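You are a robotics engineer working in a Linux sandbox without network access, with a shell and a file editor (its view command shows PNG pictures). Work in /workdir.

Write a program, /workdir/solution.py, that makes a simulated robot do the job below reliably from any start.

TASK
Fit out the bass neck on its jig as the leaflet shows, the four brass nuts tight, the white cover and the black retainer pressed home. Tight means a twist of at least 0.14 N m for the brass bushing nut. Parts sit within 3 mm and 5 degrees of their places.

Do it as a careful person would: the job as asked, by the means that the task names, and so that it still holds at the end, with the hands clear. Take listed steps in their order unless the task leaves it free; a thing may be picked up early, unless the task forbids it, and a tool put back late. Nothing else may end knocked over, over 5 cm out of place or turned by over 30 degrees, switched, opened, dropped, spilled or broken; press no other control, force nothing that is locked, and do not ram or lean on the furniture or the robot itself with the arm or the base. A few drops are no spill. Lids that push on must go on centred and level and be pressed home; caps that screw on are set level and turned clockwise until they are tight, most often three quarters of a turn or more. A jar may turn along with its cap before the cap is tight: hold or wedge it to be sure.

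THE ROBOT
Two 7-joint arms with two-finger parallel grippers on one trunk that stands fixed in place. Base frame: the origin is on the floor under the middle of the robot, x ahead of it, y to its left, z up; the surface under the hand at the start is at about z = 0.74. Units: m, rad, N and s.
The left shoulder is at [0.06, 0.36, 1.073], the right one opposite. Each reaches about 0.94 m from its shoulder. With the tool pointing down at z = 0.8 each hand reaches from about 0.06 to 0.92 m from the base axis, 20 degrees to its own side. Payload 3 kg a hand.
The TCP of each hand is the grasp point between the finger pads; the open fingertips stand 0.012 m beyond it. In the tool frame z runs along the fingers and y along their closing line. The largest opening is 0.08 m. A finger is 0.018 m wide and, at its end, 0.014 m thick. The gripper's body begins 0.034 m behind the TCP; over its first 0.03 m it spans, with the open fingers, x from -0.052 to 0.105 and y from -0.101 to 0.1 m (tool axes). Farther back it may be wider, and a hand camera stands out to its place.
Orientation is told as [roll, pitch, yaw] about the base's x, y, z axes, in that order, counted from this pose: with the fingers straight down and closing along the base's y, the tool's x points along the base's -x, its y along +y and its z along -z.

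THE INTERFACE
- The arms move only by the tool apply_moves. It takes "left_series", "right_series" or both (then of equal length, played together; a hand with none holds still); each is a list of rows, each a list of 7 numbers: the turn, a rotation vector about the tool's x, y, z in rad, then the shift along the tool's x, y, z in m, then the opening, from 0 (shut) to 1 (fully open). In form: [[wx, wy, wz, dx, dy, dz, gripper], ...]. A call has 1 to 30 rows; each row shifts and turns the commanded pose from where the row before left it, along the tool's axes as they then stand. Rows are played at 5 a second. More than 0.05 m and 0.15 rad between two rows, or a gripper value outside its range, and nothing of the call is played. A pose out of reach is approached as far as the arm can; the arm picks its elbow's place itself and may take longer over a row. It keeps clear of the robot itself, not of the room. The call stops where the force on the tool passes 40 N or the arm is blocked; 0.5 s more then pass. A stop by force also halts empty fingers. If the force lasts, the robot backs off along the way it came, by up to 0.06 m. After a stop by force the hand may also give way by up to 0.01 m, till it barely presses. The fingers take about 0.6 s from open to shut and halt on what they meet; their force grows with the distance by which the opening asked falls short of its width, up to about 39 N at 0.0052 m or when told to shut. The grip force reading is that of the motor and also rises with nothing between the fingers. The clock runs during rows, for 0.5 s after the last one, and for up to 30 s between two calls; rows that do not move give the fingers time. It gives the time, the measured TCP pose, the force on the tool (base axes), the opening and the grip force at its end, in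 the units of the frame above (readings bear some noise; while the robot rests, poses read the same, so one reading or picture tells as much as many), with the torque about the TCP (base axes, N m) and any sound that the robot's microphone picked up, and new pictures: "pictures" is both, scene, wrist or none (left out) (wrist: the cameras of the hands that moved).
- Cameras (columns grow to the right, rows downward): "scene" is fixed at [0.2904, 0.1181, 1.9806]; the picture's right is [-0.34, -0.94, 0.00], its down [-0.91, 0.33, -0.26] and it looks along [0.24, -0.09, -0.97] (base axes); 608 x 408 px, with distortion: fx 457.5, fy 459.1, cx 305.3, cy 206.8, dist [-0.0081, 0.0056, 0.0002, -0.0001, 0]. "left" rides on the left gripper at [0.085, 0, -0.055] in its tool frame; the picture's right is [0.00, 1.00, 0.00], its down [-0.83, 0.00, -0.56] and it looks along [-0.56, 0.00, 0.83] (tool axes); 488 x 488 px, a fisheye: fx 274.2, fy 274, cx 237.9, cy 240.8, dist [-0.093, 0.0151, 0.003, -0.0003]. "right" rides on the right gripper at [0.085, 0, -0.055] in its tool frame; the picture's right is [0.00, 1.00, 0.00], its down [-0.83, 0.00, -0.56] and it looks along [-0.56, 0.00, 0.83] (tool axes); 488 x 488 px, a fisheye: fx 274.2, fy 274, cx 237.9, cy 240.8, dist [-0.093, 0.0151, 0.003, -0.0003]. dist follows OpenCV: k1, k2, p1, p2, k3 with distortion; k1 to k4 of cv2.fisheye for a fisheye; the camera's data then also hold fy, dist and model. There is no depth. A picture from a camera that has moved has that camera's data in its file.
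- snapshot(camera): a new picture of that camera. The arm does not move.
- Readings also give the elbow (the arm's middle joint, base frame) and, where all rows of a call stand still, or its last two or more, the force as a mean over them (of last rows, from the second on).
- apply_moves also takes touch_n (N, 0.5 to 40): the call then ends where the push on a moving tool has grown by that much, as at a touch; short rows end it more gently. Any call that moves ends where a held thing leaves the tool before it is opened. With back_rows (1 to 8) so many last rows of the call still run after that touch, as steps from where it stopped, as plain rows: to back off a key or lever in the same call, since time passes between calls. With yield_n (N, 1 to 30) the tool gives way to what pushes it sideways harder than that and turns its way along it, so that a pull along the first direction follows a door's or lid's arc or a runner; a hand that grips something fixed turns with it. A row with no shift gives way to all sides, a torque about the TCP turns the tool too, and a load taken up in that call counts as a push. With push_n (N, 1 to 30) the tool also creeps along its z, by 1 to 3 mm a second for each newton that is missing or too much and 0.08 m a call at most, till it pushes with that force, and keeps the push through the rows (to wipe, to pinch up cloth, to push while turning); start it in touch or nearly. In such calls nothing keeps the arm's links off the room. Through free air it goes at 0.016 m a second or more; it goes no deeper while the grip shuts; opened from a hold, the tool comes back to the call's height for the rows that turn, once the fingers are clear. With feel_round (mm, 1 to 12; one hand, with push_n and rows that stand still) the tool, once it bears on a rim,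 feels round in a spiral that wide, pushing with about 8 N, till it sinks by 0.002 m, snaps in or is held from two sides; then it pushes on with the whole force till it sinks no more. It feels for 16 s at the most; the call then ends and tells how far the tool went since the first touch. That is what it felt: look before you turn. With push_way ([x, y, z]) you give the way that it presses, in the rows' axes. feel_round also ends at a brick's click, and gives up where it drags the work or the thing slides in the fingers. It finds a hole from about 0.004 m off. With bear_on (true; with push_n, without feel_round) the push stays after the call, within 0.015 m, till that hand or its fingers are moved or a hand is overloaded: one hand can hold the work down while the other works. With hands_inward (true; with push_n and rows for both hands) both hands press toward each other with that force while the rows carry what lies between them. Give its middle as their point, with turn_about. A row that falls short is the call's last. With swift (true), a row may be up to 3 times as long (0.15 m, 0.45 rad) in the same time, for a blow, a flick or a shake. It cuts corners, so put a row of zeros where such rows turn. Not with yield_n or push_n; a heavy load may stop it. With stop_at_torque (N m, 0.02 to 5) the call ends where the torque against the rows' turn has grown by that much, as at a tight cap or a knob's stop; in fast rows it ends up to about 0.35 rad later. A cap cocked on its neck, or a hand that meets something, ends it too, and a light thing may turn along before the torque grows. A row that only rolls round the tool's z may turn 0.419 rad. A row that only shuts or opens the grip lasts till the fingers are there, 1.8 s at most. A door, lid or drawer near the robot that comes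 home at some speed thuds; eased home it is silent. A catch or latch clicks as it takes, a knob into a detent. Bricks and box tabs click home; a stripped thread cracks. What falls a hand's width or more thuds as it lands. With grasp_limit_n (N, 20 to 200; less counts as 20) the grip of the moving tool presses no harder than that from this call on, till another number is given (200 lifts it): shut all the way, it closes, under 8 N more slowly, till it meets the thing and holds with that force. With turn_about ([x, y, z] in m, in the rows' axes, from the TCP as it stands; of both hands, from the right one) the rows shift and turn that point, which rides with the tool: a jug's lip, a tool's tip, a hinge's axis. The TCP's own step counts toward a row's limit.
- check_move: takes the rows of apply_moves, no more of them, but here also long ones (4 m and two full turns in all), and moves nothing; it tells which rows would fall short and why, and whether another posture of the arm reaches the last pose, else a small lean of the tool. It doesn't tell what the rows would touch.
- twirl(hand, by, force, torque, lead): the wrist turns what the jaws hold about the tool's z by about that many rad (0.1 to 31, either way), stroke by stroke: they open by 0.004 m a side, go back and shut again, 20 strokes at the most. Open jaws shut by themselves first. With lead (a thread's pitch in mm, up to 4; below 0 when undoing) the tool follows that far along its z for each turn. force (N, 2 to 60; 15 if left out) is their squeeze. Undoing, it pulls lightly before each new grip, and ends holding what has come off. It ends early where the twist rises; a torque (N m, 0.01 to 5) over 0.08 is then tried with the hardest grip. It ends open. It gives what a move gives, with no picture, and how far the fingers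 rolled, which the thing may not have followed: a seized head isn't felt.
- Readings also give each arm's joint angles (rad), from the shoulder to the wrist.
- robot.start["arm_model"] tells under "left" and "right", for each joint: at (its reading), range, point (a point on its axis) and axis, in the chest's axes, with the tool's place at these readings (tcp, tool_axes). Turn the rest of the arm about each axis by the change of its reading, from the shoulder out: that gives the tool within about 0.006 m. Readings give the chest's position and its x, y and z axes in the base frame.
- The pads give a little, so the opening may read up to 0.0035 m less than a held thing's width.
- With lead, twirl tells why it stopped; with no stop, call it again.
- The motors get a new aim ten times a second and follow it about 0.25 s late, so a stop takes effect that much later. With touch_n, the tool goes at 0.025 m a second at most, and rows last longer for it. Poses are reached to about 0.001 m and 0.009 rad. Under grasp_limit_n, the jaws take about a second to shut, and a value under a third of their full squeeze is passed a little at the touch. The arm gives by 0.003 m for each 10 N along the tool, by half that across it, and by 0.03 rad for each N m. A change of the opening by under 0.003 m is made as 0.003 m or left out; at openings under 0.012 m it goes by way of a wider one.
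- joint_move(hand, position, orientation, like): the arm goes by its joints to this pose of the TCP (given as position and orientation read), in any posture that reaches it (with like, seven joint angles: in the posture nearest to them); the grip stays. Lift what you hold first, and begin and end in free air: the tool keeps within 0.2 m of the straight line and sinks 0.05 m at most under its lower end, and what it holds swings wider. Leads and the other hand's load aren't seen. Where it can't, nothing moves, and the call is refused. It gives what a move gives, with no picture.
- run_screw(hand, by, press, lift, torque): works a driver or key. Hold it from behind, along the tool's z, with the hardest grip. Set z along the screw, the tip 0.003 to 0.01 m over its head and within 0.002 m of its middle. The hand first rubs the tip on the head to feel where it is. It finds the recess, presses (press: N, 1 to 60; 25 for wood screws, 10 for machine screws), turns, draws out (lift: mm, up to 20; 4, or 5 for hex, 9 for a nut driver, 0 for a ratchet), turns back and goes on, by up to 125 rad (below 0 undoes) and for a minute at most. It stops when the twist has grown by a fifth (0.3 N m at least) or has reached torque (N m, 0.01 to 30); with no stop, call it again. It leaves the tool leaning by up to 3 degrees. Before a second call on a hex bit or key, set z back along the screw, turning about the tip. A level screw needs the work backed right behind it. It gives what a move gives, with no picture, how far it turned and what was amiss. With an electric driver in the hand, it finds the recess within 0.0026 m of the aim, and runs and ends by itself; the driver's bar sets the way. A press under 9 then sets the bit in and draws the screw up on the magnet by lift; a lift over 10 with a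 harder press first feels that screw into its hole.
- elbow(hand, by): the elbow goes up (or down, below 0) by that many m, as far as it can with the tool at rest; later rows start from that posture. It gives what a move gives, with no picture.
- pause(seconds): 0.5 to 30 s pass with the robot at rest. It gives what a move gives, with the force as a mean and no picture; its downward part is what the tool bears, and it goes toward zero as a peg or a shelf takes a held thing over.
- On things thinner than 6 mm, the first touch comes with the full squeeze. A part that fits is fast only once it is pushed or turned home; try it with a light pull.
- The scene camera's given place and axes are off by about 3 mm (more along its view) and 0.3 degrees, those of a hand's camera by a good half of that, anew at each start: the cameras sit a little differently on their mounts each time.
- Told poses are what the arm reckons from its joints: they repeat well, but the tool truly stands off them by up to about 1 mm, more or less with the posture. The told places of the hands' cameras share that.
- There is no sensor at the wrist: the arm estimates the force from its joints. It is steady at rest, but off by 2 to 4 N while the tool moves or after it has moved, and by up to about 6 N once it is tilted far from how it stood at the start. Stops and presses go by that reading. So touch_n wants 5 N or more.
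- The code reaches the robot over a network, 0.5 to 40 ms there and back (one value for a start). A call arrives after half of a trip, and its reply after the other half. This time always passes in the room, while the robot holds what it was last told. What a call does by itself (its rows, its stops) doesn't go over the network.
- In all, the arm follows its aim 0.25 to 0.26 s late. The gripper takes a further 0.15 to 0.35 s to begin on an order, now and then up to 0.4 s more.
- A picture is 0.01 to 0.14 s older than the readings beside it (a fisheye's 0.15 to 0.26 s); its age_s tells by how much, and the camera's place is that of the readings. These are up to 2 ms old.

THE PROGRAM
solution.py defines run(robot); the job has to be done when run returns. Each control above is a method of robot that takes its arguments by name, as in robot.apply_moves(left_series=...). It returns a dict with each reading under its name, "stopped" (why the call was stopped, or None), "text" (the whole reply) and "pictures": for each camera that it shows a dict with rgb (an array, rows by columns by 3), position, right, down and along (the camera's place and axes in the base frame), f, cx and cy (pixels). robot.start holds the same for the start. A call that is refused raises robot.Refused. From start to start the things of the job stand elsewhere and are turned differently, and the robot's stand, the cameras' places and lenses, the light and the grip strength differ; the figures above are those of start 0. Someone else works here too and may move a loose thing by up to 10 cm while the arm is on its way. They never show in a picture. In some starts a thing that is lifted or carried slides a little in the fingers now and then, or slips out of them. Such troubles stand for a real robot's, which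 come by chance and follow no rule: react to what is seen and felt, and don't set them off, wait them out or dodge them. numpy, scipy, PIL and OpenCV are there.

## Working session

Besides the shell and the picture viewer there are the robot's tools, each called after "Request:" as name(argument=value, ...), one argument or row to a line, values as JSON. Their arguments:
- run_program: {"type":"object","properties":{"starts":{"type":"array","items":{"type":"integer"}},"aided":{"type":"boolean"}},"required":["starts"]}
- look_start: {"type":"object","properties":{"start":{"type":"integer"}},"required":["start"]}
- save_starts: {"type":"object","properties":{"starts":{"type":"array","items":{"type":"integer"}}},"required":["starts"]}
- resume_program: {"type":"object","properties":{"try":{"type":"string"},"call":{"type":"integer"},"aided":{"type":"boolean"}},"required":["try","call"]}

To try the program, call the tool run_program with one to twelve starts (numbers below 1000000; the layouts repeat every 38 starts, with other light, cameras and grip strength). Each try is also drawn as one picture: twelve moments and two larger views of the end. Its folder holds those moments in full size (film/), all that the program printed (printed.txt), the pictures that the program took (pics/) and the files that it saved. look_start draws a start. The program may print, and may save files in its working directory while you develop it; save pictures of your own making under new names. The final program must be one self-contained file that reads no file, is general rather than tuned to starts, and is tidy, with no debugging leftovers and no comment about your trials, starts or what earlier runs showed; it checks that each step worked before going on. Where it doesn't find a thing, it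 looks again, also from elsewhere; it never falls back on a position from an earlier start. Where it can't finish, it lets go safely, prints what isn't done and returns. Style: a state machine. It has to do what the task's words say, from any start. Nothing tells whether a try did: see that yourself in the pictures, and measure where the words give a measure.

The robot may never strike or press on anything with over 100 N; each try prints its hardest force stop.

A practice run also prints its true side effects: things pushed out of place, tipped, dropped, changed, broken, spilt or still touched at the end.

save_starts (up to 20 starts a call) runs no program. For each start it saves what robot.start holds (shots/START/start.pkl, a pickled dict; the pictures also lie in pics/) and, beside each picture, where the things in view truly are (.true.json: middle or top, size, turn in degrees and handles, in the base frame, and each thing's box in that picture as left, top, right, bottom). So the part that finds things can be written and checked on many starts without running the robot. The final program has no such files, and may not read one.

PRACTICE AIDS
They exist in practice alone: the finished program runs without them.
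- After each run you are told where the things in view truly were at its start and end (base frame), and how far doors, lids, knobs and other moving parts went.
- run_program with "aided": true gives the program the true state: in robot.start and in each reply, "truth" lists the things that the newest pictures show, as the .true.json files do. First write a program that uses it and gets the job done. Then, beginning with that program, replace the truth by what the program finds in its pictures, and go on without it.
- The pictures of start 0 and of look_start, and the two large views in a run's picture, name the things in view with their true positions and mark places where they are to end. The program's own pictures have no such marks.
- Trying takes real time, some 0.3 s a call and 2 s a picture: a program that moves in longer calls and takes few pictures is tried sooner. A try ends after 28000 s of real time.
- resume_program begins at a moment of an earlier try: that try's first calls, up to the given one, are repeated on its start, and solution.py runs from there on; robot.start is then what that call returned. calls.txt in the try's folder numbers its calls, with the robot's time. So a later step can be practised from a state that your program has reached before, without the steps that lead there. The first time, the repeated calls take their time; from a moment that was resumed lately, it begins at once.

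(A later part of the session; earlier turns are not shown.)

```bash
cd /workdir && cat src/a_geometry.py src/c_camera.py
```

```text
import collections
import contextlib
import copy
import enum
import functools
import itertools
import math

import cv2
import numpy as np
from scipy import ndimage, optimize, spatial
from scipy.spatial.transform import Rotation

MM = 0.001
UP = np.array([0.0, 0.0, 1.0])
FINGERS_DOWN = np.diag([-1.0, 1.0, -1.0])


# ---------------------------------------------------------------- poses (4 x 4 matrices)

def turn(vector):
    return Rotation.from_rotvec(vector).as_matrix()


def turn_vector(matrix):
    return Rotation.from_matrix(matrix[:3, :3]).as_rotvec()


def pose(place=(0, 0, 0), axes=None, yaw=0.0):
    result = np.eye(4)
    result[:3, :3] = turn(UP * yaw) if axes is None else axes
    result[:3, 3] = place
    return result


def inverse(a):
    return pose(-a[:3, :3].T @ a[:3, 3], a[:3, :3].T)


def apply(a, points):
    return np.asarray(points, float) @ a[:3, :3].T + a[:3, 3]


def shifted(a, by):
    return pose(a[:3, 3] + by, a[:3, :3])


def nudged(a, step):
    """The pose shifted by step[:3] and turned about its own origin by step[3:], both in outer axes."""
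    return pose(a[:3, 3] + step[:3], turn(step[3:6]) @ a[:3, :3])


def step_between(a, b):
    """The step by which nudged() takes a to b."""
    return np.r_[b[:3, 3] - a[:3, 3], turn_vector(b[:3, :3] @ a[:3, :3].T)]


def gap(a, b):
    """Distance and angle between two poses."""
    return np.linalg.norm(a[:3, 3] - b[:3, 3]), np.linalg.norm(turn_vector(a[:3, :3].T @ b[:3, :3]))


def yaw_of(a):
    return np.arctan2(a[..., 1, 0] - a[..., 0, 1], a[..., 0, 0] + a[..., 1, 1])


def tilt_of(a):
    return math.acos(np.clip(a[2, 2], -1, 1))


def wrap(angle, period=2 * math.pi):
    return (angle + period / 2) % period - period / 2


def unit(vector):
    return vector / (np.linalg.norm(vector, axis=-1, keepdims=True) + 1e-12)


def turn_onto(a, b):
    """The least turn that takes the direction a to the direction b."""
    axis = np.cross(a, b)
    if np.linalg.norm(axis) < 1e-6:
        axis = 1e-9 * unit(np.cross(a, [0.0, 1.0, 0.0] if abs(a[1]) < 0.9 else [1.0, 0.0, 0.0]))
    return turn(axis / np.linalg.norm(axis) * math.atan2(np.linalg.norm(axis), a @ b))


def pointing(yaw=0.0, pitch=0.0):
    """Tool axes with the fingers down, leant by pitch about their closing line and turned by yaw."""
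    return turn(UP * yaw) @ turn([0, pitch, 0]) @ FINGERS_DOWN


# ---------------------------------------------------------------- shapes (drawn in mm, kept in m)

def box(length, width, x=0.0, y=0.0):
    return np.array([[-1, -1], [1, -1], [1, 1], [-1, 1]]) * [length / 2, width / 2] + [x, y]


def disc(diameter, x=0.0, y=0.0, sides=24):
    angles = (np.arange(sides) + 0.5) * 2 * math.pi / sides
    return np.c_[np.cos(angles), np.sin(angles)] * diameter / 2 + [x, y]


def mirrored(half):
    """A counter-clockwise outline from its half with y > 0, given with falling x."""
    half = np.array(half, float)
    return np.vstack([half, half[::-1] * [1, -1]])


class Shape:
    """A rigid thing made of upright prisms (outline, bottom, top), less the pits sunk into it."""

    def __init__(self, solids, pits=(), cell=0.2, spacing=1.5, creases=True):
        self.cell = cell * MM
        prisms = [(np.asarray(o, float) * MM, a * MM, b * MM, sign)
                  for group, sign in ((solids, 1), (pits, -1)) for o, a, b in group]
        self._paint(prisms)
        self._trace(prisms, spacing * MM)
        self.sharp = creases & ((self.face_a * self.face_b).sum(1) < 0.7)
        self.solids = [np.vstack([np.c_[o, np.full(len(o), z)] for z in (a, b)]) for o, a, b, sign in prisms if sign > 0]
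        self.corners = np.vstack(self.solids)
        self.middle = (self.corners.min(0) + self.corners.max(0)) / 2
        self.radius = np.linalg.norm(self.corners - self.middle, axis=1).max()

    def _paint(self, prisms):
        """Maps of the lowest and highest material over each cell, a little smaller than the thing."""
        flat = np.vstack([p[0] for p in prisms])
        self.origin = flat.min(0) - 3 * self.cell
        size = np.ceil((flat.max(0) - self.origin) / self.cell).astype(int) + 4
        self.low, self.high = np.full(size, np.inf), np.full(size, -np.inf)
        for outline, bottom, top, sign in prisms:
            mask = np.zeros(size, np.uint8)
            cv2.fillPoly(mask, [np.round((outline - self.origin)[:, ::-1] / self.cell * 16).astype(np.int32)], 1, shift=4)
            inside = (cv2.erode if sign > 0 else cv2.dilate)(mask, np.ones((3, 3), np.uint8)) > 0
            if sign > 0:
                self.low[inside] = np.minimum(self.low[inside], bottom)
                self.high[inside] = np.maximum(self.high[inside], top)
            else:
                self.high[inside] = np.minimum(self.high[inside], bottom)

    def _trace(self, prisms, spacing):
        """Points along every edge, each with its direction and the normals of the two faces that meet there."""
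        rows = []
        for outline, bottom, top, sign in prisms:
            sides = np.c_[np.roll(outline, -1, 0) - outline, np.zeros(len(outline))]
            normals = sign * np.cross(unit(sides), UP)
            for k, (corner, side, normal) in enumerate(zip(outline, sides, normals)):
                count = max(1, int(np.linalg.norm(side) / spacing + 0.137))
                for share in (np.arange(count) + 0.5) / count:
                    place = np.r_[corner, 0] + share * side
                    rows.append((place + UP * top, unit(side), normal, UP))
                    rows.append((place + UP * bottom, unit(side), normal, -sign * UP))
                count = int((top - bottom) / spacing + 0.137) if sign > 0 else 0
                for share in (np.arange(count) + 0.5) / count:
                    rows.append((np.r_[corner, bottom + share * (top - bottom)], UP, normal, normals[k - 1]))
        self.points, self.ways, self.face_a, self.face_b = (np.array(c) for c in zip(*rows))

    def holds(self, points):
        """Which of these points (own frame) lie in the material."""
        index = np.rint((points[..., :2] - self.origin) / self.cell).astype(int)
        i, j = np.clip(index[..., 0], 0, self.low.shape[0] - 1), np.clip(index[..., 1], 0, self.low.shape[1] - 1)
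        return (points[..., 2] > self.low[i, j] + 0.1 * MM) & (points[..., 2] < self.high[i, j] - 0.1 * MM)

    def filling(self, count):
        """Points spread evenly through the material."""
        points = np.random.default_rng(0).uniform(self.corners.min(0), self.corners.max(0), (40 * count, 3))
        return points[self.holds(points)][:count]

    def hides(self, points, eye):
        """Which of these points the thing hides from the eye (all in its own frame)."""
        ways = unit(eye - points)
        entry = np.maximum(((self.middle - points) * ways).sum(1) - self.radius, 0)
        steps = np.r_[np.arange(0.5, 6, 0.5), np.arange(6, 30, 1.0), np.arange(30, 80, 2.0)] * MM
        steps = steps[steps < 2 * self.radius]
        return self.holds(points[:, None] + ways[:, None] * (entry[:, None] + steps)[..., None]).any(1)

    def seen_from(self, eye):
        """Indices of the edge points that show from the eye (own frame)."""
        sight = eye - self.points
        front_a, front_b = (sight * self.face_a).sum(1) > 0, (sight * self.face_b).sum(1) > 0
        index = np.nonzero((front_a != front_b) | (front_a & front_b & self.sharp))[0]
        return index[~self.hides(self.points[index], eye)]


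# ---------------------------------------------------------------- pictures

CAMERA_SEAT = pose([0.085, 0, -0.055], np.c_[[0, 1, 0], unit(np.array([-0.125, 0, -0.085])), unit(np.array([-0.085, 0, 0.125]))])


def finger_boxes(width):
    """The pads and the upper fingers as (low, high) corners in the tool's frame."""
    half = width / 2 / MM
    one = np.array([((-9, half, -8), (9, half + 14, 12)), ((-10, half + 5, -16), (10, half + 20, -8)),
                    ((-10.5, half + 8, -34), (10.5, half + 27, -16))])
    return np.vstack([one, np.sort(one * [1, -1, 1], 1)]) * MM


# The palm, the box on its back, the camera and the wrist.
BODY_BOXES = np.array([((-19, -102, -105), (19, 102, -34)), ((-52, -17, -81), (-19, 17, -45)),
                       ((72, -14, -85), (107, 14, -50)), ((-48, -48, -210), (48, 48, -100))]) * MM


class Picture:
    """A picture of a hand's camera, with the camera's and the tool's place when it was taken."""

    def __init__(self, shot, width, mount, offset, tint):
        self.rgb, self.tint = shot["rgb"].astype(np.float32), tint
        self.focal, self.centre = np.array([shot["f"], shot["fy"]]), np.array([shot["cx"], shot["cy"]])
        self.bend = np.array(shot["dist"], float)
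        axes = Rotation.from_matrix(np.c_[shot["right"], shot["down"], shot["along"]]).as_matrix()
        self.told = pose(shot["position"] + offset, axes)
        self.place, self.tool, self.width = self.told @ mount, self.told @ inverse(CAMERA_SEAT), width

    @property
    def eye(self):
        return self.place[:3, 3]

    def tones(self):
        """Lightness, warmth and greenness of each pixel, as logarithms, with the table's grey at zero."""
        levels = np.log((cv2.GaussianBlur(self.rgb, (0, 0), 0.7) + 10) / self.tint).astype(np.float32)
        return cv2.transform(levels, np.array([[1 / 3, 1 / 3, 1 / 3], [1, 0, -1], [-0.5, 1, -0.5]]))

    def edge_maps(self):
        """For eight directions of the normal, how clear an edge lies near each pixel."""
        smooth = cv2.GaussianBlur(self.rgb, (0, 0), 0.8)
        across, down = (cv2.Sobel(smooth, cv2.CV_32F, k, 1 - k) / 8 for k in (1, 0))
        uu, vv, uv = (across ** 2).sum(2), (down ** 2).sum(2), (across * down).sum(2)
        angle, power = 0.5 * np.arctan2(2 * uv, uu - vv), np.hypot(uu - vv, 2 * uv)
        clear = power / (power + (2 + 0.04 * smooth.mean(2)) ** 2)
        clear *= power / (cv2.dilate(power, np.ones((3, 3), np.uint8)) + 1e-6)
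        maps = [cv2.dilate(clear * np.cos(angle - k * math.pi / 8) ** 6, np.ones((3, 3), np.uint8)) for k in range(8)]
        return np.array([cv2.GaussianBlur(one, (0, 0), 0.9) for one in maps])

    def from_tool(self):
        """The same picture with all places given in the tool's frame."""
        other = copy.copy(self)
        other.place, other.tool = inverse(self.tool) @ self.place, np.eye(4)
        return other

    def project(self, points):
        local = (points - self.eye) @ self.place[:3, :3]
        radius = np.hypot(local[..., 0], local[..., 1]) + 1e-12
        angle = np.arctan2(radius, local[..., 2])
        bent = angle * np.polyval(np.r_[self.bend[::-1], 1], np.minimum(angle, 1.3) ** 2)
        return local[..., :2] * (bent / radius)[..., None] * self.focal + self.centre

    def sample(self, pixels, image=None, how=cv2.INTER_LINEAR):
        pixels = np.asarray(pixels, np.float32)
        count = pixels.size // 2
        table = np.resize(pixels, (-(-count // 1024), 1024, 2))
        image = self.rgb if image is None else image
        values = cv2.remap(image, table, None, how, borderMode=cv2.BORDER_REPLICATE)
        return values.reshape((-1,) + image.shape[2:])[:count].reshape(pixels.shape[:-1] + image.shape[2:])

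    def shows(self, points, pixels=None):
        """Which points lie in the picture and are not hidden by the hand."""
        pixels = self.project(points) if pixels is None else pixels
        size = np.array(self.rgb.shape[1::-1])
        seen = (pixels > 5).all(-1) & (pixels < size - 6).all(-1) & (np.linalg.norm(pixels - self.centre, axis=-1) < 265)
        back = inverse(self.tool)
        eye = apply(back, self.eye)
        rate = 1 / (apply(back, points) - eye + 1e-12)
        for low, high in [*finger_boxes(self.width), BODY_BOXES[0]]:
            a, b = (low - 1.2 * MM - eye) * rate, (high + 1.2 * MM - eye) * rate
            enter, leave = np.minimum(a, b).max(-1), np.maximum(a, b).min(-1)
            seen &= ~((enter < leave) & (enter < 1) & (leave > 0))
        return seen


# ---------------------------------------------------------------- fitting a shape's edges to pictures

def visible_edges(shape, place, picture, terrain=None):
    """Edge points of the placed shape that show: their indices, pixels and normals in the picture."""
    index = shape.seen_from(apply(inverse(place), picture.eye))
    points = apply(place, shape.points[index])
    pixels = picture.project(points)
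    seen = picture.shows(points, pixels)
    if terrain:
        seen &= ~terrain.hides(points, picture.eye)
    index, pixels = index[seen], pixels[seen]
    along = unit(picture.project(apply(place, shape.points[index] + 0.1 * MM * shape.ways[index])) - pixels)
    return index, pixels, along[:, ::-1] * [1, -1]


def nearest_edges(picture, pixels, normals, reach):
    """How far along each normal the best edge lies (pixels), and how clear it is (0 to 1)."""
    steps = np.arange(-reach - 1, reach + 1.01, 0.5)
    lanes = np.array([-1, 0, 1])[:, None] * (normals[:, ::-1] * [1, -1])[:, None, None]
    spots = pixels[:, None, None] + steps[:, None, None] * normals[:, None, None] + lanes
    colours = picture.sample(spots, how=cv2.INTER_CUBIC).mean(2)
    slope = np.linalg.norm(colours[:, 2:] - colours[:, :-2], axis=2)
    peak = np.zeros(slope.shape, bool)
    peak[:, 1:-1] = (slope[:, 1:-1] >= slope[:, 2:]) & (slope[:, 1:-1] >= slope[:, :-2])
    floor = 2.5 + 0.04 * colours.mean((1, 2))
    worth = peak * np.sqrt(slope) * np.exp(-(steps[1:-1] / reach) ** 2)
    row, best = np.arange(len(pixels)), np.clip(worth.argmax(1), 1, len(steps) - 4)
    before, top, after = (slope[row, best + k] for k in (-1, 0, 1))
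    offset = steps[best + 1] + 0.25 * np.clip((before - after) / np.minimum(before - 2 * top + after, -1e-6), -2, 2)
    return offset, peak[row, best] * top ** 2 / (top ** 2 + floor ** 2)


Fit = collections.namedtuple("Fit", "place support count firmness")


def fit(shape, guess, pictures, slack, reaches=(5, 3, 2, 1.5), terrain=None, pivot=None):
    """Moves the shape from the guess till its edges lie on those of the pictures.

    slack tells how far each of the six parts of a step may plausibly go, turning about the shape's origin or the pivot.
    The result's support is the share of the visible edges that were found, its firmness the information that the
    pictures give about the step.
    """
    at_pivot = np.eye(6)
    if pivot is not None:
        at_pivot[:3, 3:] = np.cross(np.eye(3), pivot - guess[:3, 3]).T
    place, prior = guess, at_pivot.T @ np.diag(1 / np.maximum(slack, 1e-6) ** 2) @ at_pivot
    support, count, firmness = 0.0, 0, np.zeros((6, 6))
    for reach in reaches:
        found = []
        for picture in pictures:
            index, pixels, normals = visible_edges(shape, place, picture, terrain)
            if len(index):
                offset, clear = nearest_edges(picture, pixels, normals, reach)
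                points = apply(place, shape.points[index])
                pull = np.stack([((picture.project(points + 1e-5 * axis) - pixels) * normals).sum(1) / 1e-5
                                 for axis in np.eye(3)], 1)
                found.append((np.c_[pull, np.cross(points - place[:3, 3], pull)], offset, clear))
        if not found:
            return Fit(place, 0.0, 0, firmness)
        rates, offset, clear = (np.concatenate(part) for part in zip(*found))
        drift, step = step_between(guess, place), np.zeros(6)
        for width in (reach, 0.5 * reach, 0.3 * reach, 0.3 * reach):
            weight = clear / (1 + ((offset - rates @ step) / width) ** 2)
            firmness = rates.T @ (weight[:, None] * rates)
            step = np.linalg.solve(firmness + prior, rates.T @ (weight * offset) - prior @ drift)
        place = nudged(place, step)
        support, count = float(np.mean(clear * np.exp(-((offset - rates @ step) / 0.9) ** 2))), len(offset)
    return Fit(place, support, count, firmness)


def slack(flat=0.0, height=0.0, lean=0.0, spin=0.0):
    """Plausible errors, in mm and degrees, as the six parts of a step."""
    return np.r_[np.array([flat, flat, height]) * MM, np.radians([lean, lean, spin])]


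def calibrate(pictures, plate):
    """The plate's pose and the camera's true seat on its mount, from one hand's pictures of the plate; or None."""
    posture, guess, x = np.diag(slack(0.4, 0.4, 0.08, 0.08) ** 2), plate, np.zeros(9)

    def unpack(x):
        return nudged(guess, np.r_[x[:2], 0, 0, 0, x[2]]), nudged(np.eye(4), x[3:])

    def misfit(x, sightings):
        plate, mount = unpack(x)
        parts = [root @ step_between(plate, told @ mount @ relative) for told, relative, root in sightings]
        return np.concatenate(parts + [x[3:] / slack(2.5, 2.5, 0.2, 0.2)])

    sideways = [np.array([x, y, 0]) for x in range(-8, 9, 4) for y in range(-8, 9, 4)]
    for widest, shifts in ((8, sideways), (5, [0 * UP, 2.5 * UP, -2.5 * UP]), (3, [0 * UP])):
        sightings = []
        for picture in pictures:
            fits = [fit(PLATE, shifted(plate, shift * MM), [picture], slack(4, 3, 0.1, 1.5), np.geomspace(widest, 1.5, 5))
                    for shift in shifts]
            seen = max(fits, key=lambda one: one.support)
            if seen.support > 0.4 and seen.count > 60:
                firmness = seen.firmness @ np.linalg.inv(np.eye(6) + posture @ seen.firmness)
                root = np.linalg.cholesky((firmness + firmness.T) / 2 + 1e-6 * np.eye(6)).T
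                sightings.append((picture.told, inverse(picture.place) @ seen.place, root))
        if len(sightings) < 3:
            return None
        x = optimize.least_squares(misfit, x, x_scale=MM, loss="soft_l1", args=(sightings,)).x
        plate, mount = unpack(x)
        for picture in pictures:
            picture.place = picture.told @ mount
    supports = [fit(PLATE, plate, [picture], slack(0.5, 0.5, 0.1, 0.2), (2, 1.5)).support for picture in pictures]
    return (plate, mount) if sorted(supports)[1] > 0.75 * max(supports) else None
```

```bash
cd /workdir && cat dev/trace.py dev/drop.py dev/nodrop.py dev/build.sh dev/tt.sh dev/lg.sh dev/r1.py dev/p1.py dev/q8.py
```

```text
# ================= dev trace =================
_FITS=[]
_fit=fit
def fit(shape,guess,pictures,*a,**k):
    r=_fit(shape,guess,pictures,*a,**k); _FITS.append((shape,guess,r)); return r
def _now(): return f"[{_ROBOT.n} t={_ROBOT.t:.0f}]"
def _lean(T): return round(math.degrees(math.acos(np.clip(-T[2,2],-1,1))))
def _wrap(cls,name,after):
    f=getattr(cls,name)
    def g(self,*a,**k):
        _FITS.clear()
        try: r=f(self,*a,**k)
        except Trouble as e:
            try: after(self,a,e)
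            except Exception: pass
            raise
        try: after(self,a,r)
        except Exception: traceback.print_exc()
        return r
    setattr(cls,name,g)
def _f(i=-1,only=None):
    F=[x for x in _FITS if only is None or x[0] is only]
    if not F: return '-'
    s,g,r=F[i] if i is not None else max(F,key=lambda x:x[2].support); return f"{mmdeg(step_between(g,r.place))} s={r.support:.2f} n={r.count}"
def _tr(part):
    if not _ROBOT.truth: return ''
    t=min(_ROBOT.truth,key=lambda t:np.linalg.norm(np.array(t['centre'])-part.middle)+(t['name'][:2]!={'wa':'he','ne':'ba','re':'ro','co':'tr'}.get(part.kind.name[:2],part.kind.name[:2])))
    return f" TRUE {t['centre']} {t['yaw']} {t['tilt']}"
_wrap(Handler,'make_sure_of',lambda s,a,r:print(_now(),' sure',a[0].kind.name,_f()))
_wrap(Handler,'grasp',lambda s,a,r:print(_now(),' grasp w',a[0].width,'want',round(a[2].width,4),'miss',None if isinstance(r,Trouble) else ((r.held@a[2].tool)[:3,3]*1e3).round(2).tolist()))
def _inhand(s,a,r):
    i=[k for k,x in enumerate(_FITS) if x[2].place is s.held][0]; H=_FITS[0][1]; K=s.part.kind
    print(_now(),' inhand',((middle_of(K,s.held)-middle_of(K,H))*1e3).round(1).tolist(),np.degrees(step_between(H,s.held)[3:]).round(1).tolist(),f"s={_FITS[i][2].support:.2f}/{_FITS[0][2].support:.2f} n={_FITS[i][2].count}",'SLID' if i>=len(_FITS)//18 else '',s.hand.width)
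_wrap(Load,'correct',_inhand)
_wrap(Scout,'anchor',lambda s,a,r:_FITS and print(_now(),' anchor',_f()))
_wrap(Fitter,'insert',lambda s,a,r:print(_now(),' insert',r,'off',mmdeg(step_between(a[1],s.load.hand.pose@s.load.held))))
def _seen(s,a,r):
    K=a[0].kind; b=max(_FITS,key=lambda x:x[2].support)[2]; pl=r.place if r else b.place; T=inverse(s.bench.place_of(a[0]))@pl
    V=best_pictures(a[1],pl[:3,3],s.bench.terrain(a[0].part),3); t=tones_on(K,pl,V) if V else np.zeros((0,3))
    print(_now(),' seen_in',K.name,f'{len(V)}/{len(a[1])}',bool(r),f's={b.support:.2f} n={b.count}','tones',np.median(t,0).astype(float).round(2).tolist() if len(t) else None,'off',((middle_of(K,T)-K.shape.middle)*1e3).round(1).tolist(),_tr(r) if r else '')
_wrap(Scout,'seen_in',_seen)
_wrap(Hand,'unwind',lambda s,a,r:print(_now(),' UNWIND',s.side,s.read('joint angles')))
_wrap(Fitter,'sight_neck',lambda s,a,r:print(_now(),' neck',_f(None),'to goal',mmdeg(step_between(s.bench.place_of(s.bench.seats[4]),s.bench.neck.place))))
_wrap(Fitter,'seat_neck',lambda s,a,r:print(_now(),' neck end',_f(None),'to goal',mmdeg(step_between(s.bench.place_of(s.bench.seats[4]),s.bench.neck.place))))
_wrap(Scout,'examine',lambda s,a,r:print(_now(),' examine',a[0].kind.name,fmt(a[0].place),'->',[fmt(p.place) for p in s.bench.loose[-1:] if p.kind is a[0].kind and np.linalg.norm(p.middle-a[0].middle)<.03]))
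_wrap(Scout,'search_near',lambda s,a,r:print(_now(),' search_near',a[0].round(3),'missing',{k.name:n for k,n in s.bench.missing().items()}))
_find_parts=find_parts
def find_parts(*a):
    t=time.process_time(); r=_find_parts(*a); print(_now(),f' found in {time.process_time()-t:.0f}s',[(x.kind.name[:4],(middle_of(x.kind,x.place)*1e3).round().tolist(),round(x.score,2),round(math.degrees(tilt_of(x.place)))) for x in r]); return r
_push=Hand.push_down
def _push_down(self,force,rows,**k):
    a=self.pose; _push(self,force,rows,**k)
    print(_now(),' push',force,k,'went',((self.pose-a)[:3,3]*1e3).round(2).tolist(),'z',round(self.pose[2,3]*1e3,1),'F',self.read('force'),[l[:90] for l in self.rig.reading['text'].split('\n') if l.startswith(('heard','stopped'))])
Hand.push_down=_push_down
_stroke=Fitter.stroke
def _stroke2(hand,end,height):
    w,j,n=hand.width,hand.read('joint angles')[6],_ROBOT.n; r=_stroke(hand,end,height)
    print(_now(),f"  stroke h={height*1e3:.1f} z={hand.pose[2,3]*1e3:.1f} w {w}->{hand.width} j {j}->{hand.read('joint angles')[6]} calls {_ROBOT.n-n} T={hand.read('torque')[2]} F={hand.read('force')}",r); return r
Fitter.stroke=staticmethod(_stroke2)
_make=Job.make
def _make2(self,m):
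    if isinstance(m,Drag): print(_now(),f"DRAG {m.part.kind.name} {m.hand.side} {m.cost:.1f} lean {_lean(m.tool)} by {(m.shift*1e3).round()}")
    elif m: print(_now(),f"MOVE {m.part.kind.name} {(m.part.middle*1e3).round().tolist()} {'seat' if m.seat else 'spot'} {m.pick.hand.side}>{m.put.hand.side} cost {m.cost:.1f} lean {_lean(m.pick.place@m.pick.grip.tool)},{_lean(m.put.place@m.put.grip.tool)} w{m.pick.grip.width*1e3:.0f} p{m.pick.grip.penalty:.1f}")
    return _make(self,m)
Job.make=_make2
class _Tee:
    def __init__(s,o): s.o=o
    def write(s,t):
        with open('trace.txt','a') as f: f.write(t)
    def flush(s): pass
STOP_AT=None; CAP=4200
def run(robot):
    global _ROBOT
    out=sys.stdout; sys.stdout=_Tee(out); t0=time.time()
    _ROBOT=robot=Proxy(robot); job=None
    try:
        job=(find_state(robot) if robot.start.get('t',0)>1 else None) or Job(robot)
        if robot.start.get('t',0)>1: job.fitter.rig.reading=robot.start
        last=job.state
        while job.state not in (State.DONE,State.STUCK) and job.state.name!=STOP_AT and time.time()-t0<CAP:
            job.step()
            if job.state is not last or job.state is State.NUTS:
                checkpoint(job,job.fitter.rig,job.state.name); print(_now(),'STATE',job.state.name,f'real {time.time()-t0:.0f}'); last=job.state
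        if job.state in (State.DONE,State.STUCK): job.finish()
        else: checkpoint(job,job.fitter.rig,'CAP')
    except Exception: traceback.print_exc(file=sys.stdout); print('CRASH',traceback.format_exc()[-600:],file=out)
    finally: sys.stdout=out
    print(job and job.state.name, job and {k.name:v for k,v in job.troubles.items() if v}, _now(), f'real {time.time()-t0:.0f}')


# ================= dev: practice of the recovery, parts are let go on purpose on their way =================
import random
DROPS={'machine head':2,'washer':2,'brass nut':2,'bone nut':1,'retainer':1,'cover':1,'neck':0}
SKIP_TIGHTEN=True
_rng=random.Random(); _dropped=collections.Counter(); _fresh=[False]
_lift=Handler.lift
def _lift2(self,*a):
    _lift(self,*a); _fresh[0]=True
Handler.lift=_lift2
_carry=Handler.carry
def _carry2(self,target):
    load=self.load; name=load.part.kind.name; fresh,_fresh[0]=_fresh[0],False
    if fresh and _dropped[name]<DROPS.get(name,0) and gap(load.hand.aim,target)[0]>.06:
        _dropped[name]+=1; hand=load.hand
        st=Room(self.bench.terrain(load.part)).route(hand,target,apply(load.held,load.part.kind.shape.points[::3]))
        rows=[]
        for a,b in itertools.pairwise([hand.aim]+st): rows+=hand.rows(a,b,hand.rows_needed(a,b,.15))
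        k=_rng.randint(1,len(rows)); w=float(np.clip((load.width+8*MM)/.08,0,1))
        if k>1: self.rig.play({hand:rows[:k-1]})
        self.rig.play({hand:[r[:6]+[w] for r in (rows[k-1:k+2]+[hand.row()]*3)[:3]]})
        hand.set_opening(0); hand.aim=hand.pose
        print(_now(),'DROPPED',name,'row',k,'of',len(rows),'at',(middle_of(load.part.kind,hand.pose@load.held)*1e3).round().tolist())
        self.check_hold(); raise Trouble('still there after the drop')
    return _carry(self,target)
Handler.carry=_carry2
if SKIP_TIGHTEN:
    def _tighten(self,seat): seat.fastened=True
    Fitter.tighten=_tighten
_step=Job.step
def _step2(self):
    was=self.interrupted; _step(self)
    if self.state is State.STUCK and self.interrupted in KIND_OF and self.interrupted>State.NECK:
        K=KIND_OF[self.interrupted]; print(_now(),'GIVEN UP',K.name)
        self.bench.seats=[s for s in self.bench.seats if s.kind is not K or s.part]
        for s in self.bench.seats: s.fastened=s.fastened or s.kind is K
        self.free_hands(); self.state=State(self.interrupted+1)
Job.step=_step2
MOST_TROUBLES=7
def _truths(name):
    key={'wa':'he','ne':'ba','re':'ro','co':'tr'}.get(name[:2],name[:2])
    return [(np.round(np.array(t['centre'])*1e3).astype(int).tolist(),t['yaw'],t['tilt']) for t in _ROBOT.truth or [] if t['name'][:2]==key]
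_rec=Job.recover
def _rec2(self):
    try: return _rec(self)
    finally:
        if self.interrupted in KIND_OF: print(_now(),' TRUTH',_truths(KIND_OF[self.interrupted].name))
Job.recover=_rec2

DROPS={}
#!/bin/bash
# build.sh [dev files...] -> solution.py
cd /workdir; cat src/*.py > solution.py
if [ $# -gt 0 ]; then cat dev/harness.py >> solution.py; for f in "$@"; do cat dev/$f >> solution.py; done; fi
python3 -m py_compile solution.py && wc -l solution.py
#!/bin/bash
# tt.sh run first last [exclude-regex] : compact trace
awk -v a=$2 -v b=$3 '{ if (match($0,/^\[[0-9]+/)) n=substr($0,2,RLENGTH-1)+0; if (n>=a && n<=b) print }' /workdir/runs/$1/trace.txt | grep -vE "${4:-XXXX}" | sed -E 's/np.float64\(([^)]*)\)/\1/g; s/([0-9]\.[0-9]{2})[0-9]{5,}/\1/g; s/\.0([],])/\1/g; s/, / /g; s/machine head/MH/g; s/ t=[0-9]+//; s/brass nut/nut/g; s/stopped in row [0-9]+ \([a-z]+ hand\): //; s/  +/ /g' | cut -c1-${5:-170}
#!/bin/bash
# lg.sh run first last
awk -v a=$2 -v b=$3 '$1>=a && $1<=b' /workdir/runs/$1/log.txt | sed -E "s/apply_moves \{'//; s/_series': '/ /; s/ rows sum//; s/position=/p=/; s/orientation=/o=/; s/ grasp_force=/ gf=/; s/stop=None //; s/stop=stopped in row ([0-9]+) \(\w+ hand\): (.{24})[^=]*p=/STOP\1 \2 p=/; s/stops so far[^|]*\|?//; s/stopped in row.*//; s/, / /g; s/'push_way': \[[^]]*\]//; s/torque=/T=/; s/force=/F=/; s/width=/w=/; s/joint angles=/j=/" | cut -c1-${4:-300}
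from lib import *
import re
def trace(run): return open(f'/workdir/runs/{run}/trace.txt').read().split('\n')
def pic(run,n): return P(glob.glob(f'/workdir/runs/{run}/p{n:04d}_*.pkl')[0])
def calls(run,pat): return [int(l[1:].split()[0]) for l in trace(run) if re.search(pat,l) and l.startswith('[')]
class _R: pass
def state(run,tag,i=0):
    f=sorted(glob.glob(f'/workdir/runs/{run}/state_*_{tag}.pkl'))[i]
    class U(pickle.Unpickler):
        def persistent_load(s,p): return _R() if p[0]=='robot' else State[p[1]] if p[0]=='state' else globals()[p[1]]
    return U(open(f,'rb')).load()[1]
def mmdeg(s): return f"{(s[:3]*1e3).round(2).tolist()} {np.degrees(s[3:]).round(2).tolist()}"
def rel(a,b):
    T=inverse(a)@b; return mmdeg(np.r_[T[:3,3],turn_vector(T)])
"""plans the whole job offline from the found poses of the data starts"""
from lib import *
import time
class FakeRobot:
    start={f'{s}_{k}':v for s,y in(('left',.5),('right',-.5)) for k,v in (('position',[.45,y,1.05]),('orientation',[0,0,0]),('width',.08),('joint angles',[0]*7))}
KN={k.name:k for k in KINDS}
def bench_of(s):
    G,m=pickle.load(open(f'/workdir/dev/cal{s}.pkl','rb')); N,B,Lf,tb=pickle.load(open(f'/workdir/dev/st{s}.pkl','rb'))
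    b=Bench(G,Lf); b.board=B; b.corner=tb[0]; b.neck=Part(NECKS,N)
    b.loose=[Part(KN[n],p) for n,p in pickle.load(open(f'/workdir/dev/parts{s}.pkl','rb'))]
    return b
def lean(T): return round(math.degrees(math.acos(np.clip(-T[2,2],-1,1))))
def tell(m):
    if isinstance(m,Drag): return f"DRAG {m.part.kind.name} {m.hand.side} {m.cost:.1f} lean {lean(m.tool)} by {(m.shift*1e3).round()}"
    a=m.pick.place@m.pick.grip.tool; b=m.put.place@m.put.grip.tool
    return f"{m.part.kind.name[:4]}{'' if m.seat else '>spot'} {m.pick.hand.side[0]}{'>'+m.put.hand.side[0] if m.put.hand is not m.pick.hand else ''} {m.cost:.1f}"+(f"[{lean(a)},{lean(b)},w{m.pick.grip.width*1e3:.0f},p{m.pick.grip.penalty:.1f}]" if lean(a)+lean(b)>1 or m.pick.grip.penalty else '')
def simulate(b):
    rig=Rig(FakeRobot); P=Planner(rig.hands,b); out=[]
    def do(m):
        out.append(tell(m)); p=m.part
        if isinstance(m,Drag): p.place=shifted(p.place,m.shift)
        elif m.seat:
            p.place=shifted(m.put.place,-UP*SEATING[p.kind].release*MM); m.seat.part=p
            if p in b.loose: b.loose.remove(p)
        else:
            T=m.put.place; up=max(p.kind.rests,key=lambda up:up@T[2,:3]); ax=turn_onto(T[:3,:3]@up,UP)@T[:3,:3]
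            p.place=pose([*T[:2,3],TABLE-(p.kind.shape.corners@ax[2]).min()],ax)
    for _ in range(6):
        m=P.clearing_move()
        if not m: break
        do(m)
    out.append('|')
    for K in (HEADS,NECKS,WASHERS,NUTS,BONES,RETAINERS,COVERS):
        for _ in range(8):
            if not b.open_seats(K): break
            m=P.next_move([b.neck] if K is NECKS else b.lying(K),b.open_seats(K)[0])
            if not m: out.append(f'**NO PLAN {K.name}**'); break
            do(m)
    return out
def work(s):
    t0=time.time(); o=simulate(bench_of(s)); return f'== {s} {time.time()-t0:.0f}s '+'; '.join(o)
if __name__=='__main__':
    import multiprocessing as mp
    cv2.setNumThreads(1)
    t0=time.time(); print({k.name:len(grips_of(k)) for k in PINCHES},time.time()-t0)
    with mp.Pool(2) as p:
        for r in p.imap(work,[int(a) for a in sys.argv[1:]] or STARTS): print(r,flush=True)
from r1 import *
import ast
def st(run,n):
    fs=[f for f in sorted(glob.glob(f'/workdir/runs/{run}/state_*.pkl')) if int(os.path.basename(f)[6:10])<=n]
    class U(pickle.Unpickler):
        def persistent_load(s,p): return _R() if p[0]=='robot' else State[p[1]] if p[0]=='state' else globals()[p[1]]
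    return U(open(fs[-1],'rb')).load()[1]
from r1 import _R
D=collections.defaultdict(list)
for f in sorted(glob.glob('/workdir/runs/02[0-5]_*/trace.txt')):
    kind=None; run=f.split('/')[3]
    for l in open(f):
        m=re.search(r'MOVE (.*?) \[.* (seat|spot) (\w+)>(\w+) .*lean (\d+),(\d+)',l)
        if m: kind=m.group(1) if m.group(2)=='seat' else None; ih=None; push=False; lean=int(m.group(6))
        if kind and 'inhand' in l: ih=(ast.literal_eval(re.search(r'\[[-0-9., ]*\]',l.split('inhand')[1]).group(0)),'SLID' in l,int(l[1:].split()[0]))
        if kind and ' push ' in l: push=True
        if kind and 'insert' in l and ih:
            m=re.search(r'(True|False) off (\[.*?\])',l)
            if m and not ih[1] and kind!='neck':
                p=pic(run,ih[2]); b=st(run,ih[2]).fitter.bench
                S,N=(PLATE,b.jig) if kind=='machine head' else (HEAD,b.neck.place)
                b.loose=[]
                x=fit(S,N,[p],slack(1,.3,.01,.1),(4,3,2,1.5),b.terrain())
                D[kind].append(list((x.place-N)[:3,3]*1e3)+ast.literal_eval(m.group(2))+[push,m.group(1)=='True',int(l[1:].split()[0])-ih[2],x.support,x.count,lean]+list(p.tool[:2,:3]@np.array(ih[0])))
            kind=None
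pickle.dump(dict(D),open('/tmp/q8.pkl','wb'))
np.set_printoptions(suppress=True,linewidth=150)
for k,v in D.items():
    v=np.array(v,float)
    print(k,len(v),'local',v[:,:3].mean(0).round(2),v[:,:3].std(0).round(2),'max',np.abs(v[:,:3]).max(0).round(1),'supp',np.percentile(v[:,9],(0,10,50)).round(2),'n',np.percentile(v[:,10],(0,10,50)))
    hard=(v[:,6]>0)|(v[:,7]==0)
    print('  |local| easy',np.linalg.norm(v[~hard,:2],axis=1).mean().round(2),'hard',np.linalg.norm(v[hard,:2],axis=1).mean().round(2) if hard.any() else None)
    if hard.any(): print(v[hard][:,[0,1,3,4,7,9,11,12,13]].round(1))
```

```bash
cd /workdir && sed -n 356,378p src/i_skills.py && cat src/e_scene.py | sed -n 1,190p
```

```text
    def pick_up(self, part, pick):
        hand = self.use(pick.hand)
        hand.opening = opening_for(pick.grip.width)
        self.hover_over(hand, part, pick.grip.tool)
        self.make_sure_of(part, hand.look())
        self.lift(hand, part, pick.grip)

    def let_go(self):
        """Opens the fingers and takes them away."""
        load, self.load = self.load, None
        hand = load.hand
        load.part.place = hand.pose @ load.held
        hand.set_opening(opening_for(load.width))
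        hand.follow([backed_off(hand.aim, 15 * MM), shifted(backed_off(hand.aim, 15 * MM), UP * 30 * MM)], 0.1)

    def set_down(self, place):
        """Sets the load down on the bench and looks how it has come to lie."""
        load, hand, self.doubt = self.load, self.load.hand, place[:3, 3]
        self.carry(load.tool_for(place, HOVER))
        load.correct(hand.look())
        hand.go(load.tool_for(place, 8 * MM), 0.08)
        hand.ease_to(load.tool_for(place, -0.5 * MM), 6)
        self.let_go()


# ---------------------------------------------------------------- the bench as a map

GREY, WOOD, PAINT, LACQUER, FRETS, CLUTTER = range(6)


class Terrain:
    """The highest point over each square millimetre of the bench, and what sort of surface lies there.

    Where things jut out over others, floor and roof tell from where to where the space below them is free.
    """

    CORNER, SIZE = np.array([0.1, -0.9]), (1200, 1900)

    def __init__(self):
        self.height, self.surface = np.full(self.SIZE, TABLE, np.float32), np.full(self.SIZE, GREY, np.uint8)
        self.floor, self.roof = self.height.copy(), np.zeros(self.SIZE, np.float32)

    @classmethod
    def cells(cls, points):
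        index = np.rint((points[..., :2] - cls.CORNER) / MM).astype(int)
        return np.clip(index[..., 0], 0, cls.SIZE[0] - 1), np.clip(index[..., 1], 0, cls.SIZE[1] - 1)

    def at(self, points):
        return self.height[self.cells(points)]

    def is_roofed(self, points):
        return points[..., 2] < self.roof[self.cells(points)]

    def under(self, points):
        """The height of what lies under each of the points, or of what it is sunk in."""
        return np.where(self.is_roofed(points), self.floor[self.cells(points)], self.at(points))

    def add(self, shape, place, surfaces=CLUTTER):
        for corners, surface in zip(shape.solids, np.broadcast_to(surfaces, len(shape.solids))):
            points = apply(place, corners)
            rows, columns = self.cells(points)
            window = np.s_[rows.min():rows.max() + 1, columns.min():columns.max() + 1]
            mask = np.zeros(self.height[window].shape, np.uint8)
            cv2.fillConvexPoly(mask, cv2.convexHull(np.c_[columns - columns.min(), rows - rows.min()].astype(np.int32)), 1)
            bottom, top, floor, roof = points[:, 2].min(), points[:, 2].max(), self.floor[window], self.roof[window]
            standing, raised = (mask > 0) & (bottom < floor + 4 * MM), (mask > 0) & (self.height[window] < top)
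            floor[standing] = np.maximum(floor[standing], top)
            roof[(mask > 0) & ~standing & ((roof == 0) | (roof > bottom))] = bottom
            self.height[window][raised], self.surface[window][raised] = top, surface

    def grown(self, margin):
        """The same map with everything wider by the margin."""
        other, size = copy.copy(self), 2 * round(margin / MM) + 1
        other.height = cv2.dilate(self.height, cv2.getStructuringElement(cv2.MORPH_ELLIPSE, (size, size)))
        return other

    def hides(self, points, eye):
        ways, hidden = unit(eye - points), np.zeros(len(points), bool)
        for step in (2, 4, 6, 9, 12, 16, 21, 27, 34, 42, 52, 64, 80, 100, 130, 170):
            on_way = points + ways * step * MM
            hidden |= on_way[:, 2] < self.at(on_way) - 1 * MM
        return hidden


class Plan:
    """A grid over the bench on which pictures are laid as if they had been taken from straight above."""

    def __init__(self, low, high, cell):
        self.cell = cell
        self.flat = np.stack(np.meshgrid(*(np.arange(a, b, cell) for a, b in zip(low, high)), indexing="ij"), -1)

    def tones(self, picture, height, terrain=None, farthest=0.6):
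        """The picture's tones at each cell, and how well the picture shows that cell (0: not at all)."""
        points = np.dstack([self.flat, np.broadcast_to(height, self.flat.shape[:2])])
        distance = np.linalg.norm(points - picture.eye, axis=-1)
        seen = (distance < farthest) & (picture.eye[2] - points[..., 2] > 0.45 * distance)
        pixels = picture.project(points[seen])
        good = picture.shows(points[seen], pixels)
        if terrain:
            good &= ~terrain.hides(points[seen], picture.eye)
        seen[seen] = good
        tones = np.zeros(points.shape, np.float32)
        if good.any():
            tones[seen] = picture.sample(pixels[good], picture.tones)
        return tones, seen * (0.2 / distance) ** 2

    def blend(self, pictures, height):
        """The tones of all pictures together, and where any of them shows the bench."""
        tones, weights = (np.array(part) for part in zip(*(self.tones(picture, height) for picture in pictures)))
        return (tones * weights[..., None]).sum(0) / (weights.sum(0)[..., None] + 1e-9), weights.sum(0) > 0

    def disc(self, radius):
        size = 2 * round(radius / self.cell) + 1
        return cv2.getStructuringElement(cv2.MORPH_ELLIPSE, (size, size))

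    def patch(self, mask, closing, opening):
        """The places of the largest patch in the mask, once gaps are closed and thin bits taken off."""
        mask = cv2.morphologyEx(mask.astype(np.uint8), cv2.MORPH_CLOSE, self.disc(closing))
        labels, count = ndimage.label(cv2.morphologyEx(mask, cv2.MORPH_OPEN, self.disc(opening)))
        return self.flat[labels == 1 + np.bincount(labels.ravel())[1:].argmax()] if count else self.flat[:0, 0]


WHOLE_BENCH = Plan((0.2, -0.7), (1.15, 0.7), 3 * MM)


def table_tint(rgb):
    """The table's colour in a picture from high above, in which it is the commonest dark thing."""
    colours = cv2.blur(rgb.astype(np.float32), (5, 5))[100:300, 100:380].reshape(-1, 3) + 10
    return np.median(colours[colours.sum(1) < np.median(colours.sum(1))], 0) * 1.15


def frame_round(places, height):
    """The pose of the least rectangle round the places, with x along its length and to the robot's right."""
    middle, (length, width), angle = cv2.minAreaRect((places / MM).astype(np.float32))
    yaw = math.radians(angle if length > width else angle + 90)
    return pose([middle[0] * MM, middle[1] * MM, height], yaw=wrap(yaw + math.pi / 2, math.pi) - math.pi / 2)


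def spot_plate(pictures):
    """The rough pose of the jig's green plate, or None."""
    tones, _ = WHOLE_BENCH.blend(pictures, PLATE_TOP)
    places = WHOLE_BENCH.patch((tones[..., 2] > 0.14) & (tones[..., 1] < 0.35), 18 * MM, 12 * MM)
    return frame_round(places, PLATE_TOP) if len(places) > 400 else None


def best_fit(shape, guesses, pictures, loose, least):
    """The pose of the best supported fit from any of the guesses, or None."""
    fits = [fit(shape, guess, pictures, loose, (10, 8, 6, 4, 3, 2, 1.5)) for guess in guesses]
    best = max(fits, key=lambda one: one.support * (one.count > 50))
    return best.place if best.support > least and best.count > 50 else None


def nearest(pictures, spot, count):
    """Those of the pictures that show the spot best."""
    showing = [picture for picture in pictures if picture.shows(spot[None])[0]]
    return sorted(showing, key=lambda picture: np.linalg.norm(picture.eye - spot))[:count]


def find_neck(pictures):
    """The neck's pose, from its pink headstock, or None."""
    for height in (TABLE + 14 * MM, HEAD_TOP, HEAD_TOP + 20 * MM):
        tones, _ = WHOLE_BENCH.blend(pictures, height)
        places = WHOLE_BENCH.patch(tones[..., 2] < -0.22, 9 * MM, 12 * MM)
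        if len(places) > 500:
            rough = frame_round(places, height)
            guesses = [rough @ pose(yaw=yaw) @ pose([x * MM, 0, 0]) for yaw in (0, math.pi) for x in (4, 12)]
            neck = best_fit(HEAD, guesses, nearest(pictures, rough[:3, 3], 3), slack(6, 4, 2, 3), 0.35)
            if neck is not None:
                return neck
    return None


def find_board(pictures, jig):
    """The pose of the wooden parts board, or None."""
    tones, _ = WHOLE_BENCH.blend(pictures, BOARD_TOP)
    beside = apply(inverse(jig), np.dstack([WHOLE_BENCH.flat, tones[..., 0]]))[..., 0] > 85 * MM
    places = WHOLE_BENCH.patch(beside & (tones[..., 1] > 0.35) & (tones[..., 2] > -0.15), 3 * MM, 21 * MM)
    if len(places) < 1500:
        return None
    rough = frame_round(places, BOARD_TOP)
    return best_fit(BOARD, [rough, rough @ pose(yaw=math.pi)], nearest(pictures, rough[:3, 3], 5), slack(6, 0, 0, 3), 0.3)


def find_leaflet(pictures, jig):
    """The pose of the leaflet that leans behind the jig, from its white foot; at the worst, close behind the jig."""
    tones, _ = WHOLE_BENCH.blend(pictures, TABLE)
    offset = WHOLE_BENCH.flat - jig[:2, 3]
    behind = (offset[..., 0] > 80 * MM) & (offset[..., 1] > -0.4)
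    white = behind & (tones[..., 0] > 0.45) & (tones[..., 1] < 0.35)
    places = WHOLE_BENCH.patch(white, 15 * MM, 15 * MM)
    if len(places) < 500:
        return pose(apply(jig, [0.2, 0.11, TABLE - PLATE_TOP]), jig[:3, :3])
    ys = np.unique(places[:, 1])
    xs = np.array([places[places[:, 1] == y, 0].min() for y in ys])
    lines = [np.abs(xs - slope * (ys - y) - x) < 4 * MM for slope in np.arange(-0.3, 0.31, 0.015) for x, y in zip(xs[::4], ys[::4])]
    foot = max(lines, key=np.sum)
    slope, x = np.polyfit(ys[foot], xs[foot], 1)
    strip = (white & (np.abs(WHOLE_BENCH.flat @ [1, -slope] - x - 4 * MM) < 8 * MM)).any(0)
    runs, _ = ndimage.label(ndimage.binary_closing(strip, np.ones(4)))
    end = WHOLE_BENCH.flat[0, runs == 1 + np.bincount(runs)[1:].argmax(), 1].min()
    return pose([x + slope * end - 2 * MM, end, TABLE], yaw=-math.pi / 2 - math.atan(slope))


def find_table_corner(pictures, jig):
    """Where the table ends toward the robot (x) and to its right (y), from the brown rim of its grey top."""
    tones, seen = WHOLE_BENCH.blend(pictures, TABLE)
    warmth, offset = np.ma.masked_array(tones[..., 1], ~seen), WHOLE_BENCH.flat - jig[:2, 3]
    xs, ys = offset[:, 0, 0], offset[0, :, 1]
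    corner = []
    for along, band, beyond in ((xs, warmth[:, np.abs(ys + 0.2) < 0.25], -0.1), (ys, warmth[np.abs(xs) < 0.24].T, -0.38)):
        profile = np.ma.median(band, 1)
        corner.append(along[((profile[:-2] - profile[2:]).filled(0) * (along[2:] < beyond)).argmax() + 1])
    return jig[:2, 3] + corner
```

```bash
cd /workdir && ls runs | tail -20; cat dev/harness.py; dev/tt.sh 025_start21 335 480 | head -60
```

```text
022_start15
022_start18
022_start31
022_start33
023_start1
023_start20
023_start25
023_start3
024_start0
024_start1
024_start20
024_start3
025_start11
025_start13
025_start14
025_start16
025_start17
025_start21
025_start24
025_start8


# ================= dev harness =================
import pickle, os, sys, time, io, traceback, json
class Proxy:
    def __init__(s, robot, n=0):
        s._r = robot; s.Refused = robot.Refused; s.start = robot.start; s.n = n; s.truth = robot.start.get('truth'); s.verbose = False; s.t = robot.start.get('t', 0)
    def __getattr__(s, name):
        f = getattr(s._r, name)
        def call(**k):
            r = f(**k); s.n += 1
            if r.get('truth'): s.truth = r['truth']
            s.t = r.get('t', s.t)
            with open('log.txt', 'a') as o:
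                kk = {a: (b if not a.endswith('series') else f'{len(b)} rows sum {np.sum(b, 0)[:6].round(4).tolist()} g={b[-1][6]:.3f}') for a, b in k.items() if a != 'pictures'}
                side = 'left' if ('left_series' in k or k.get('hand') == 'left') else 'right'
                extra = ' '.join(f"{x}={r[side + '_' + x]}" for x in ('position', 'orientation', 'force', 'torque', 'width', 'grasp_force', 'joint angles') if side + '_' + x in r)
                notes = ' | '.join(l for l in r['text'].split('\n') if not l.startswith(('left_', 'right_', 'chest', 't:', 'truth')) and 'joints allow' not in l)
                o.write(f"{s.n} t={s.t} {name} {kk} -> stop={r.get('stopped')} {extra} :: {notes[:400]}\n")
            return r
        return call
_look = Hand.look
def _saving_look(self, *a, **k):
    p = _look(self, *a, **k); d = dict(p.__dict__); d['rgb'] = p.rgb.astype(np.uint8)
    d = {x: y for x, y in d.items() if x in ('rgb', 'focal', 'centre', 'bend', 'told', 'place', 'tool', 'width', 'tint')}
    d['truth'] = self.rig.robot.truth; d['side'] = self.side
    pickle.dump(d, open(f'p{self.rig.robot.n:04d}_{self.side}.pkl', 'wb')); p.n = self.rig.robot.n
    return p
Hand.look = _saving_look
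def fmt(T): return f"{(T[:3,3]*1e3).round(2).tolist()} {np.degrees(turn_vector(T)).round(2).tolist()}"
def mmdeg(s): return f"{(s[:3]*1e3).round(2).tolist()} {np.degrees(s[3:]).round(2).tolist()}"
_G = globals()
class _P(pickle.Pickler):
    def persistent_id(s, o):
        if isinstance(o, Proxy): return ('robot', None)
        if isinstance(o, State): return ('state', o.name)
        if isinstance(o, type) and _G.get(o.__name__) is o and o.__module__ == _G['__name__']: return ('g', o.__name__)
        if type(o).__module__ == _G['__name__'] and type(o).__name__ in ('Shape', 'Kind'):
            for k, v in _G.items():
                if v is o and k.isupper(): return ('g', k)
def save_state(obj, robot, tag=''):
    with open(f'state_{robot.n:04d}_{tag}.pkl', 'wb') as f: _P(f).dump((robot.n, obj))
def load_state(path, robot):
    class U(pickle.Unpickler):
        def persistent_load(s, p): return robot if p[0] == 'robot' else State[p[1]] if p[0] == 'state' else _G[p[1]]
    n, obj = U(open(path, 'rb')).load(); robot.n = n
    return obj
def true_pose(t):
    c = np.array(t['centre']); y = math.radians(t['yaw']); n = t['name']
    if n == 'machine head': T = pose(c, yaw=y + math.pi / 2) @ pose([-.023, 0, -.027])
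    elif n == 'bass neck': T = pose(c, yaw=y) @ pose([.2935, 0, .001])
    else: T = pose(c, yaw=y + (math.pi / 2 if 'bone' in n else 0)) @ pose([0, 0, -{'headstock washer': .00075, 'bone string nut': .0056, 'brass bushing nut': .004, 'truss rod cover': .005, 'round string retainer': .01}[n]])
    return T
def find_state(robot):
    import glob
    best = None; k = json.loads(state_key(robot.start))
    for f in sorted(glob.glob('/workdir/runs/*/state_*.pkl'), key=os.path.getmtime, reverse=True):
        m = f[:-4] + '.key'
        if not os.path.exists(m): continue
        q = json.loads(open(m).read()); d = abs(q[0] - k[0]) / 1000 + np.abs(np.array(q[1:]) - np.array(k[1:])).max()
        if best is None or d < best[0] - 1e-9: best = (d, f)
    print('resume', k, best)
    if best and best[0] < .004: return load_state(best[1], robot)
def state_key(r): return json.dumps([r.get('t'), r.get('right_position'), r.get('left_position')])
def checkpoint(obj, rig, tag):
    r = rig.reading = rig.robot.pause(seconds=0.5); save_state(obj, rig.robot, tag)
    open(f'state_{rig.robot.n:04d}_{tag}.key', 'w').write(state_key(r))
[337] insert True off [0.5 0.24 1.22] [-0.12 0.19 -0.02]
[340] seen_in bone nut 1/1 True s=0.89 n=96 tones [0.71 0.17 0.04] off [0 0.1 1.1] TRUE [0.616 0.187 0.811] -90.0 0
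[341] STATE RETAINER real 978
[341] MOVE retainer [664 -262 758] seat right>right cost 0.0 lean 0,0 w19 p0.0
[343] sure retainer [-1.43 0.2 -0] [0 0 0.09] s=0.39 n=67
[346] grasp w 0.0178 want 0.0188 miss [-0.34 0 -0.02]
[349] inhand [-1.5 -0.1 -0.5] [0.4 -0.7 -0] s=0.73/0.73 n=58 0.0178
[416] insert True off [-1.01 -1.15 2.18] [-0.03 0.21 0.34]
[419] seen_in retainer 1/1 True s=0.46 n=55 tones [-0.48 0.06 -0.02] off [0.2 0.3 2.1] TRUE [0.615 0.065 0.805] 42.0 65
[424] seen_in retainer 1/1 True s=0.45 n=51 tones [-0.49 0.05 -0.05] off [0.4 0.3 0] TRUE [0.615 0.065 0.805] 42.0 65
RETAINER: the retainer is not home
[425] STATE RECOVER real 1158
[432] found in 0s []
[432] search_near [0.615 0.072 0.791] missing {}
[438] anchor [0.52 0.47 0.06] [-0.11 -0.14 0.07] s=0.59 n=2496
[438] TRUTH [([615 65 805] 42 65)]
[439] STATE RETAINER real 1192
[444] seen_in retainer 1/1 True s=0.45 n=51 tones [-0.47 0.03 -0.05] off [0.6 -0.5 -0.1] TRUE [0.615 0.065 0.805] 42.0 65
RETAINER: the retainer is not home
[445] STATE RECOVER real 1206
[452] found in 0s []
[452] search_near [0.616 0.072 0.791] missing {}
[458] anchor [0.01 -0.03 0.05] [0.03 -0.06 -0.02] s=0.60 n=2496
[458] TRUTH [([615 65 805] 42 65)]
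[459] STATE RETAINER real 1238
[464] seen_in retainer 1/1 True s=0.44 n=51 tones [-0.46 0.04 -0.06] off [0.4 -0.2 -0] TRUE [0.615 0.065 0.805] 42.0 65
RETAINER: the retainer is not home
[465] STATE RECOVER real 1252
[472] found in 0s []
[472] search_near [0.616 0.072 0.791] missing {}
[478] anchor [0.09 -0.08 0] [0 -0.02 -0.01] s=0.59 n=2500
[478] TRUTH [([615 65 805] 42 65)]
[479] STATE RETAINER real 1288
```

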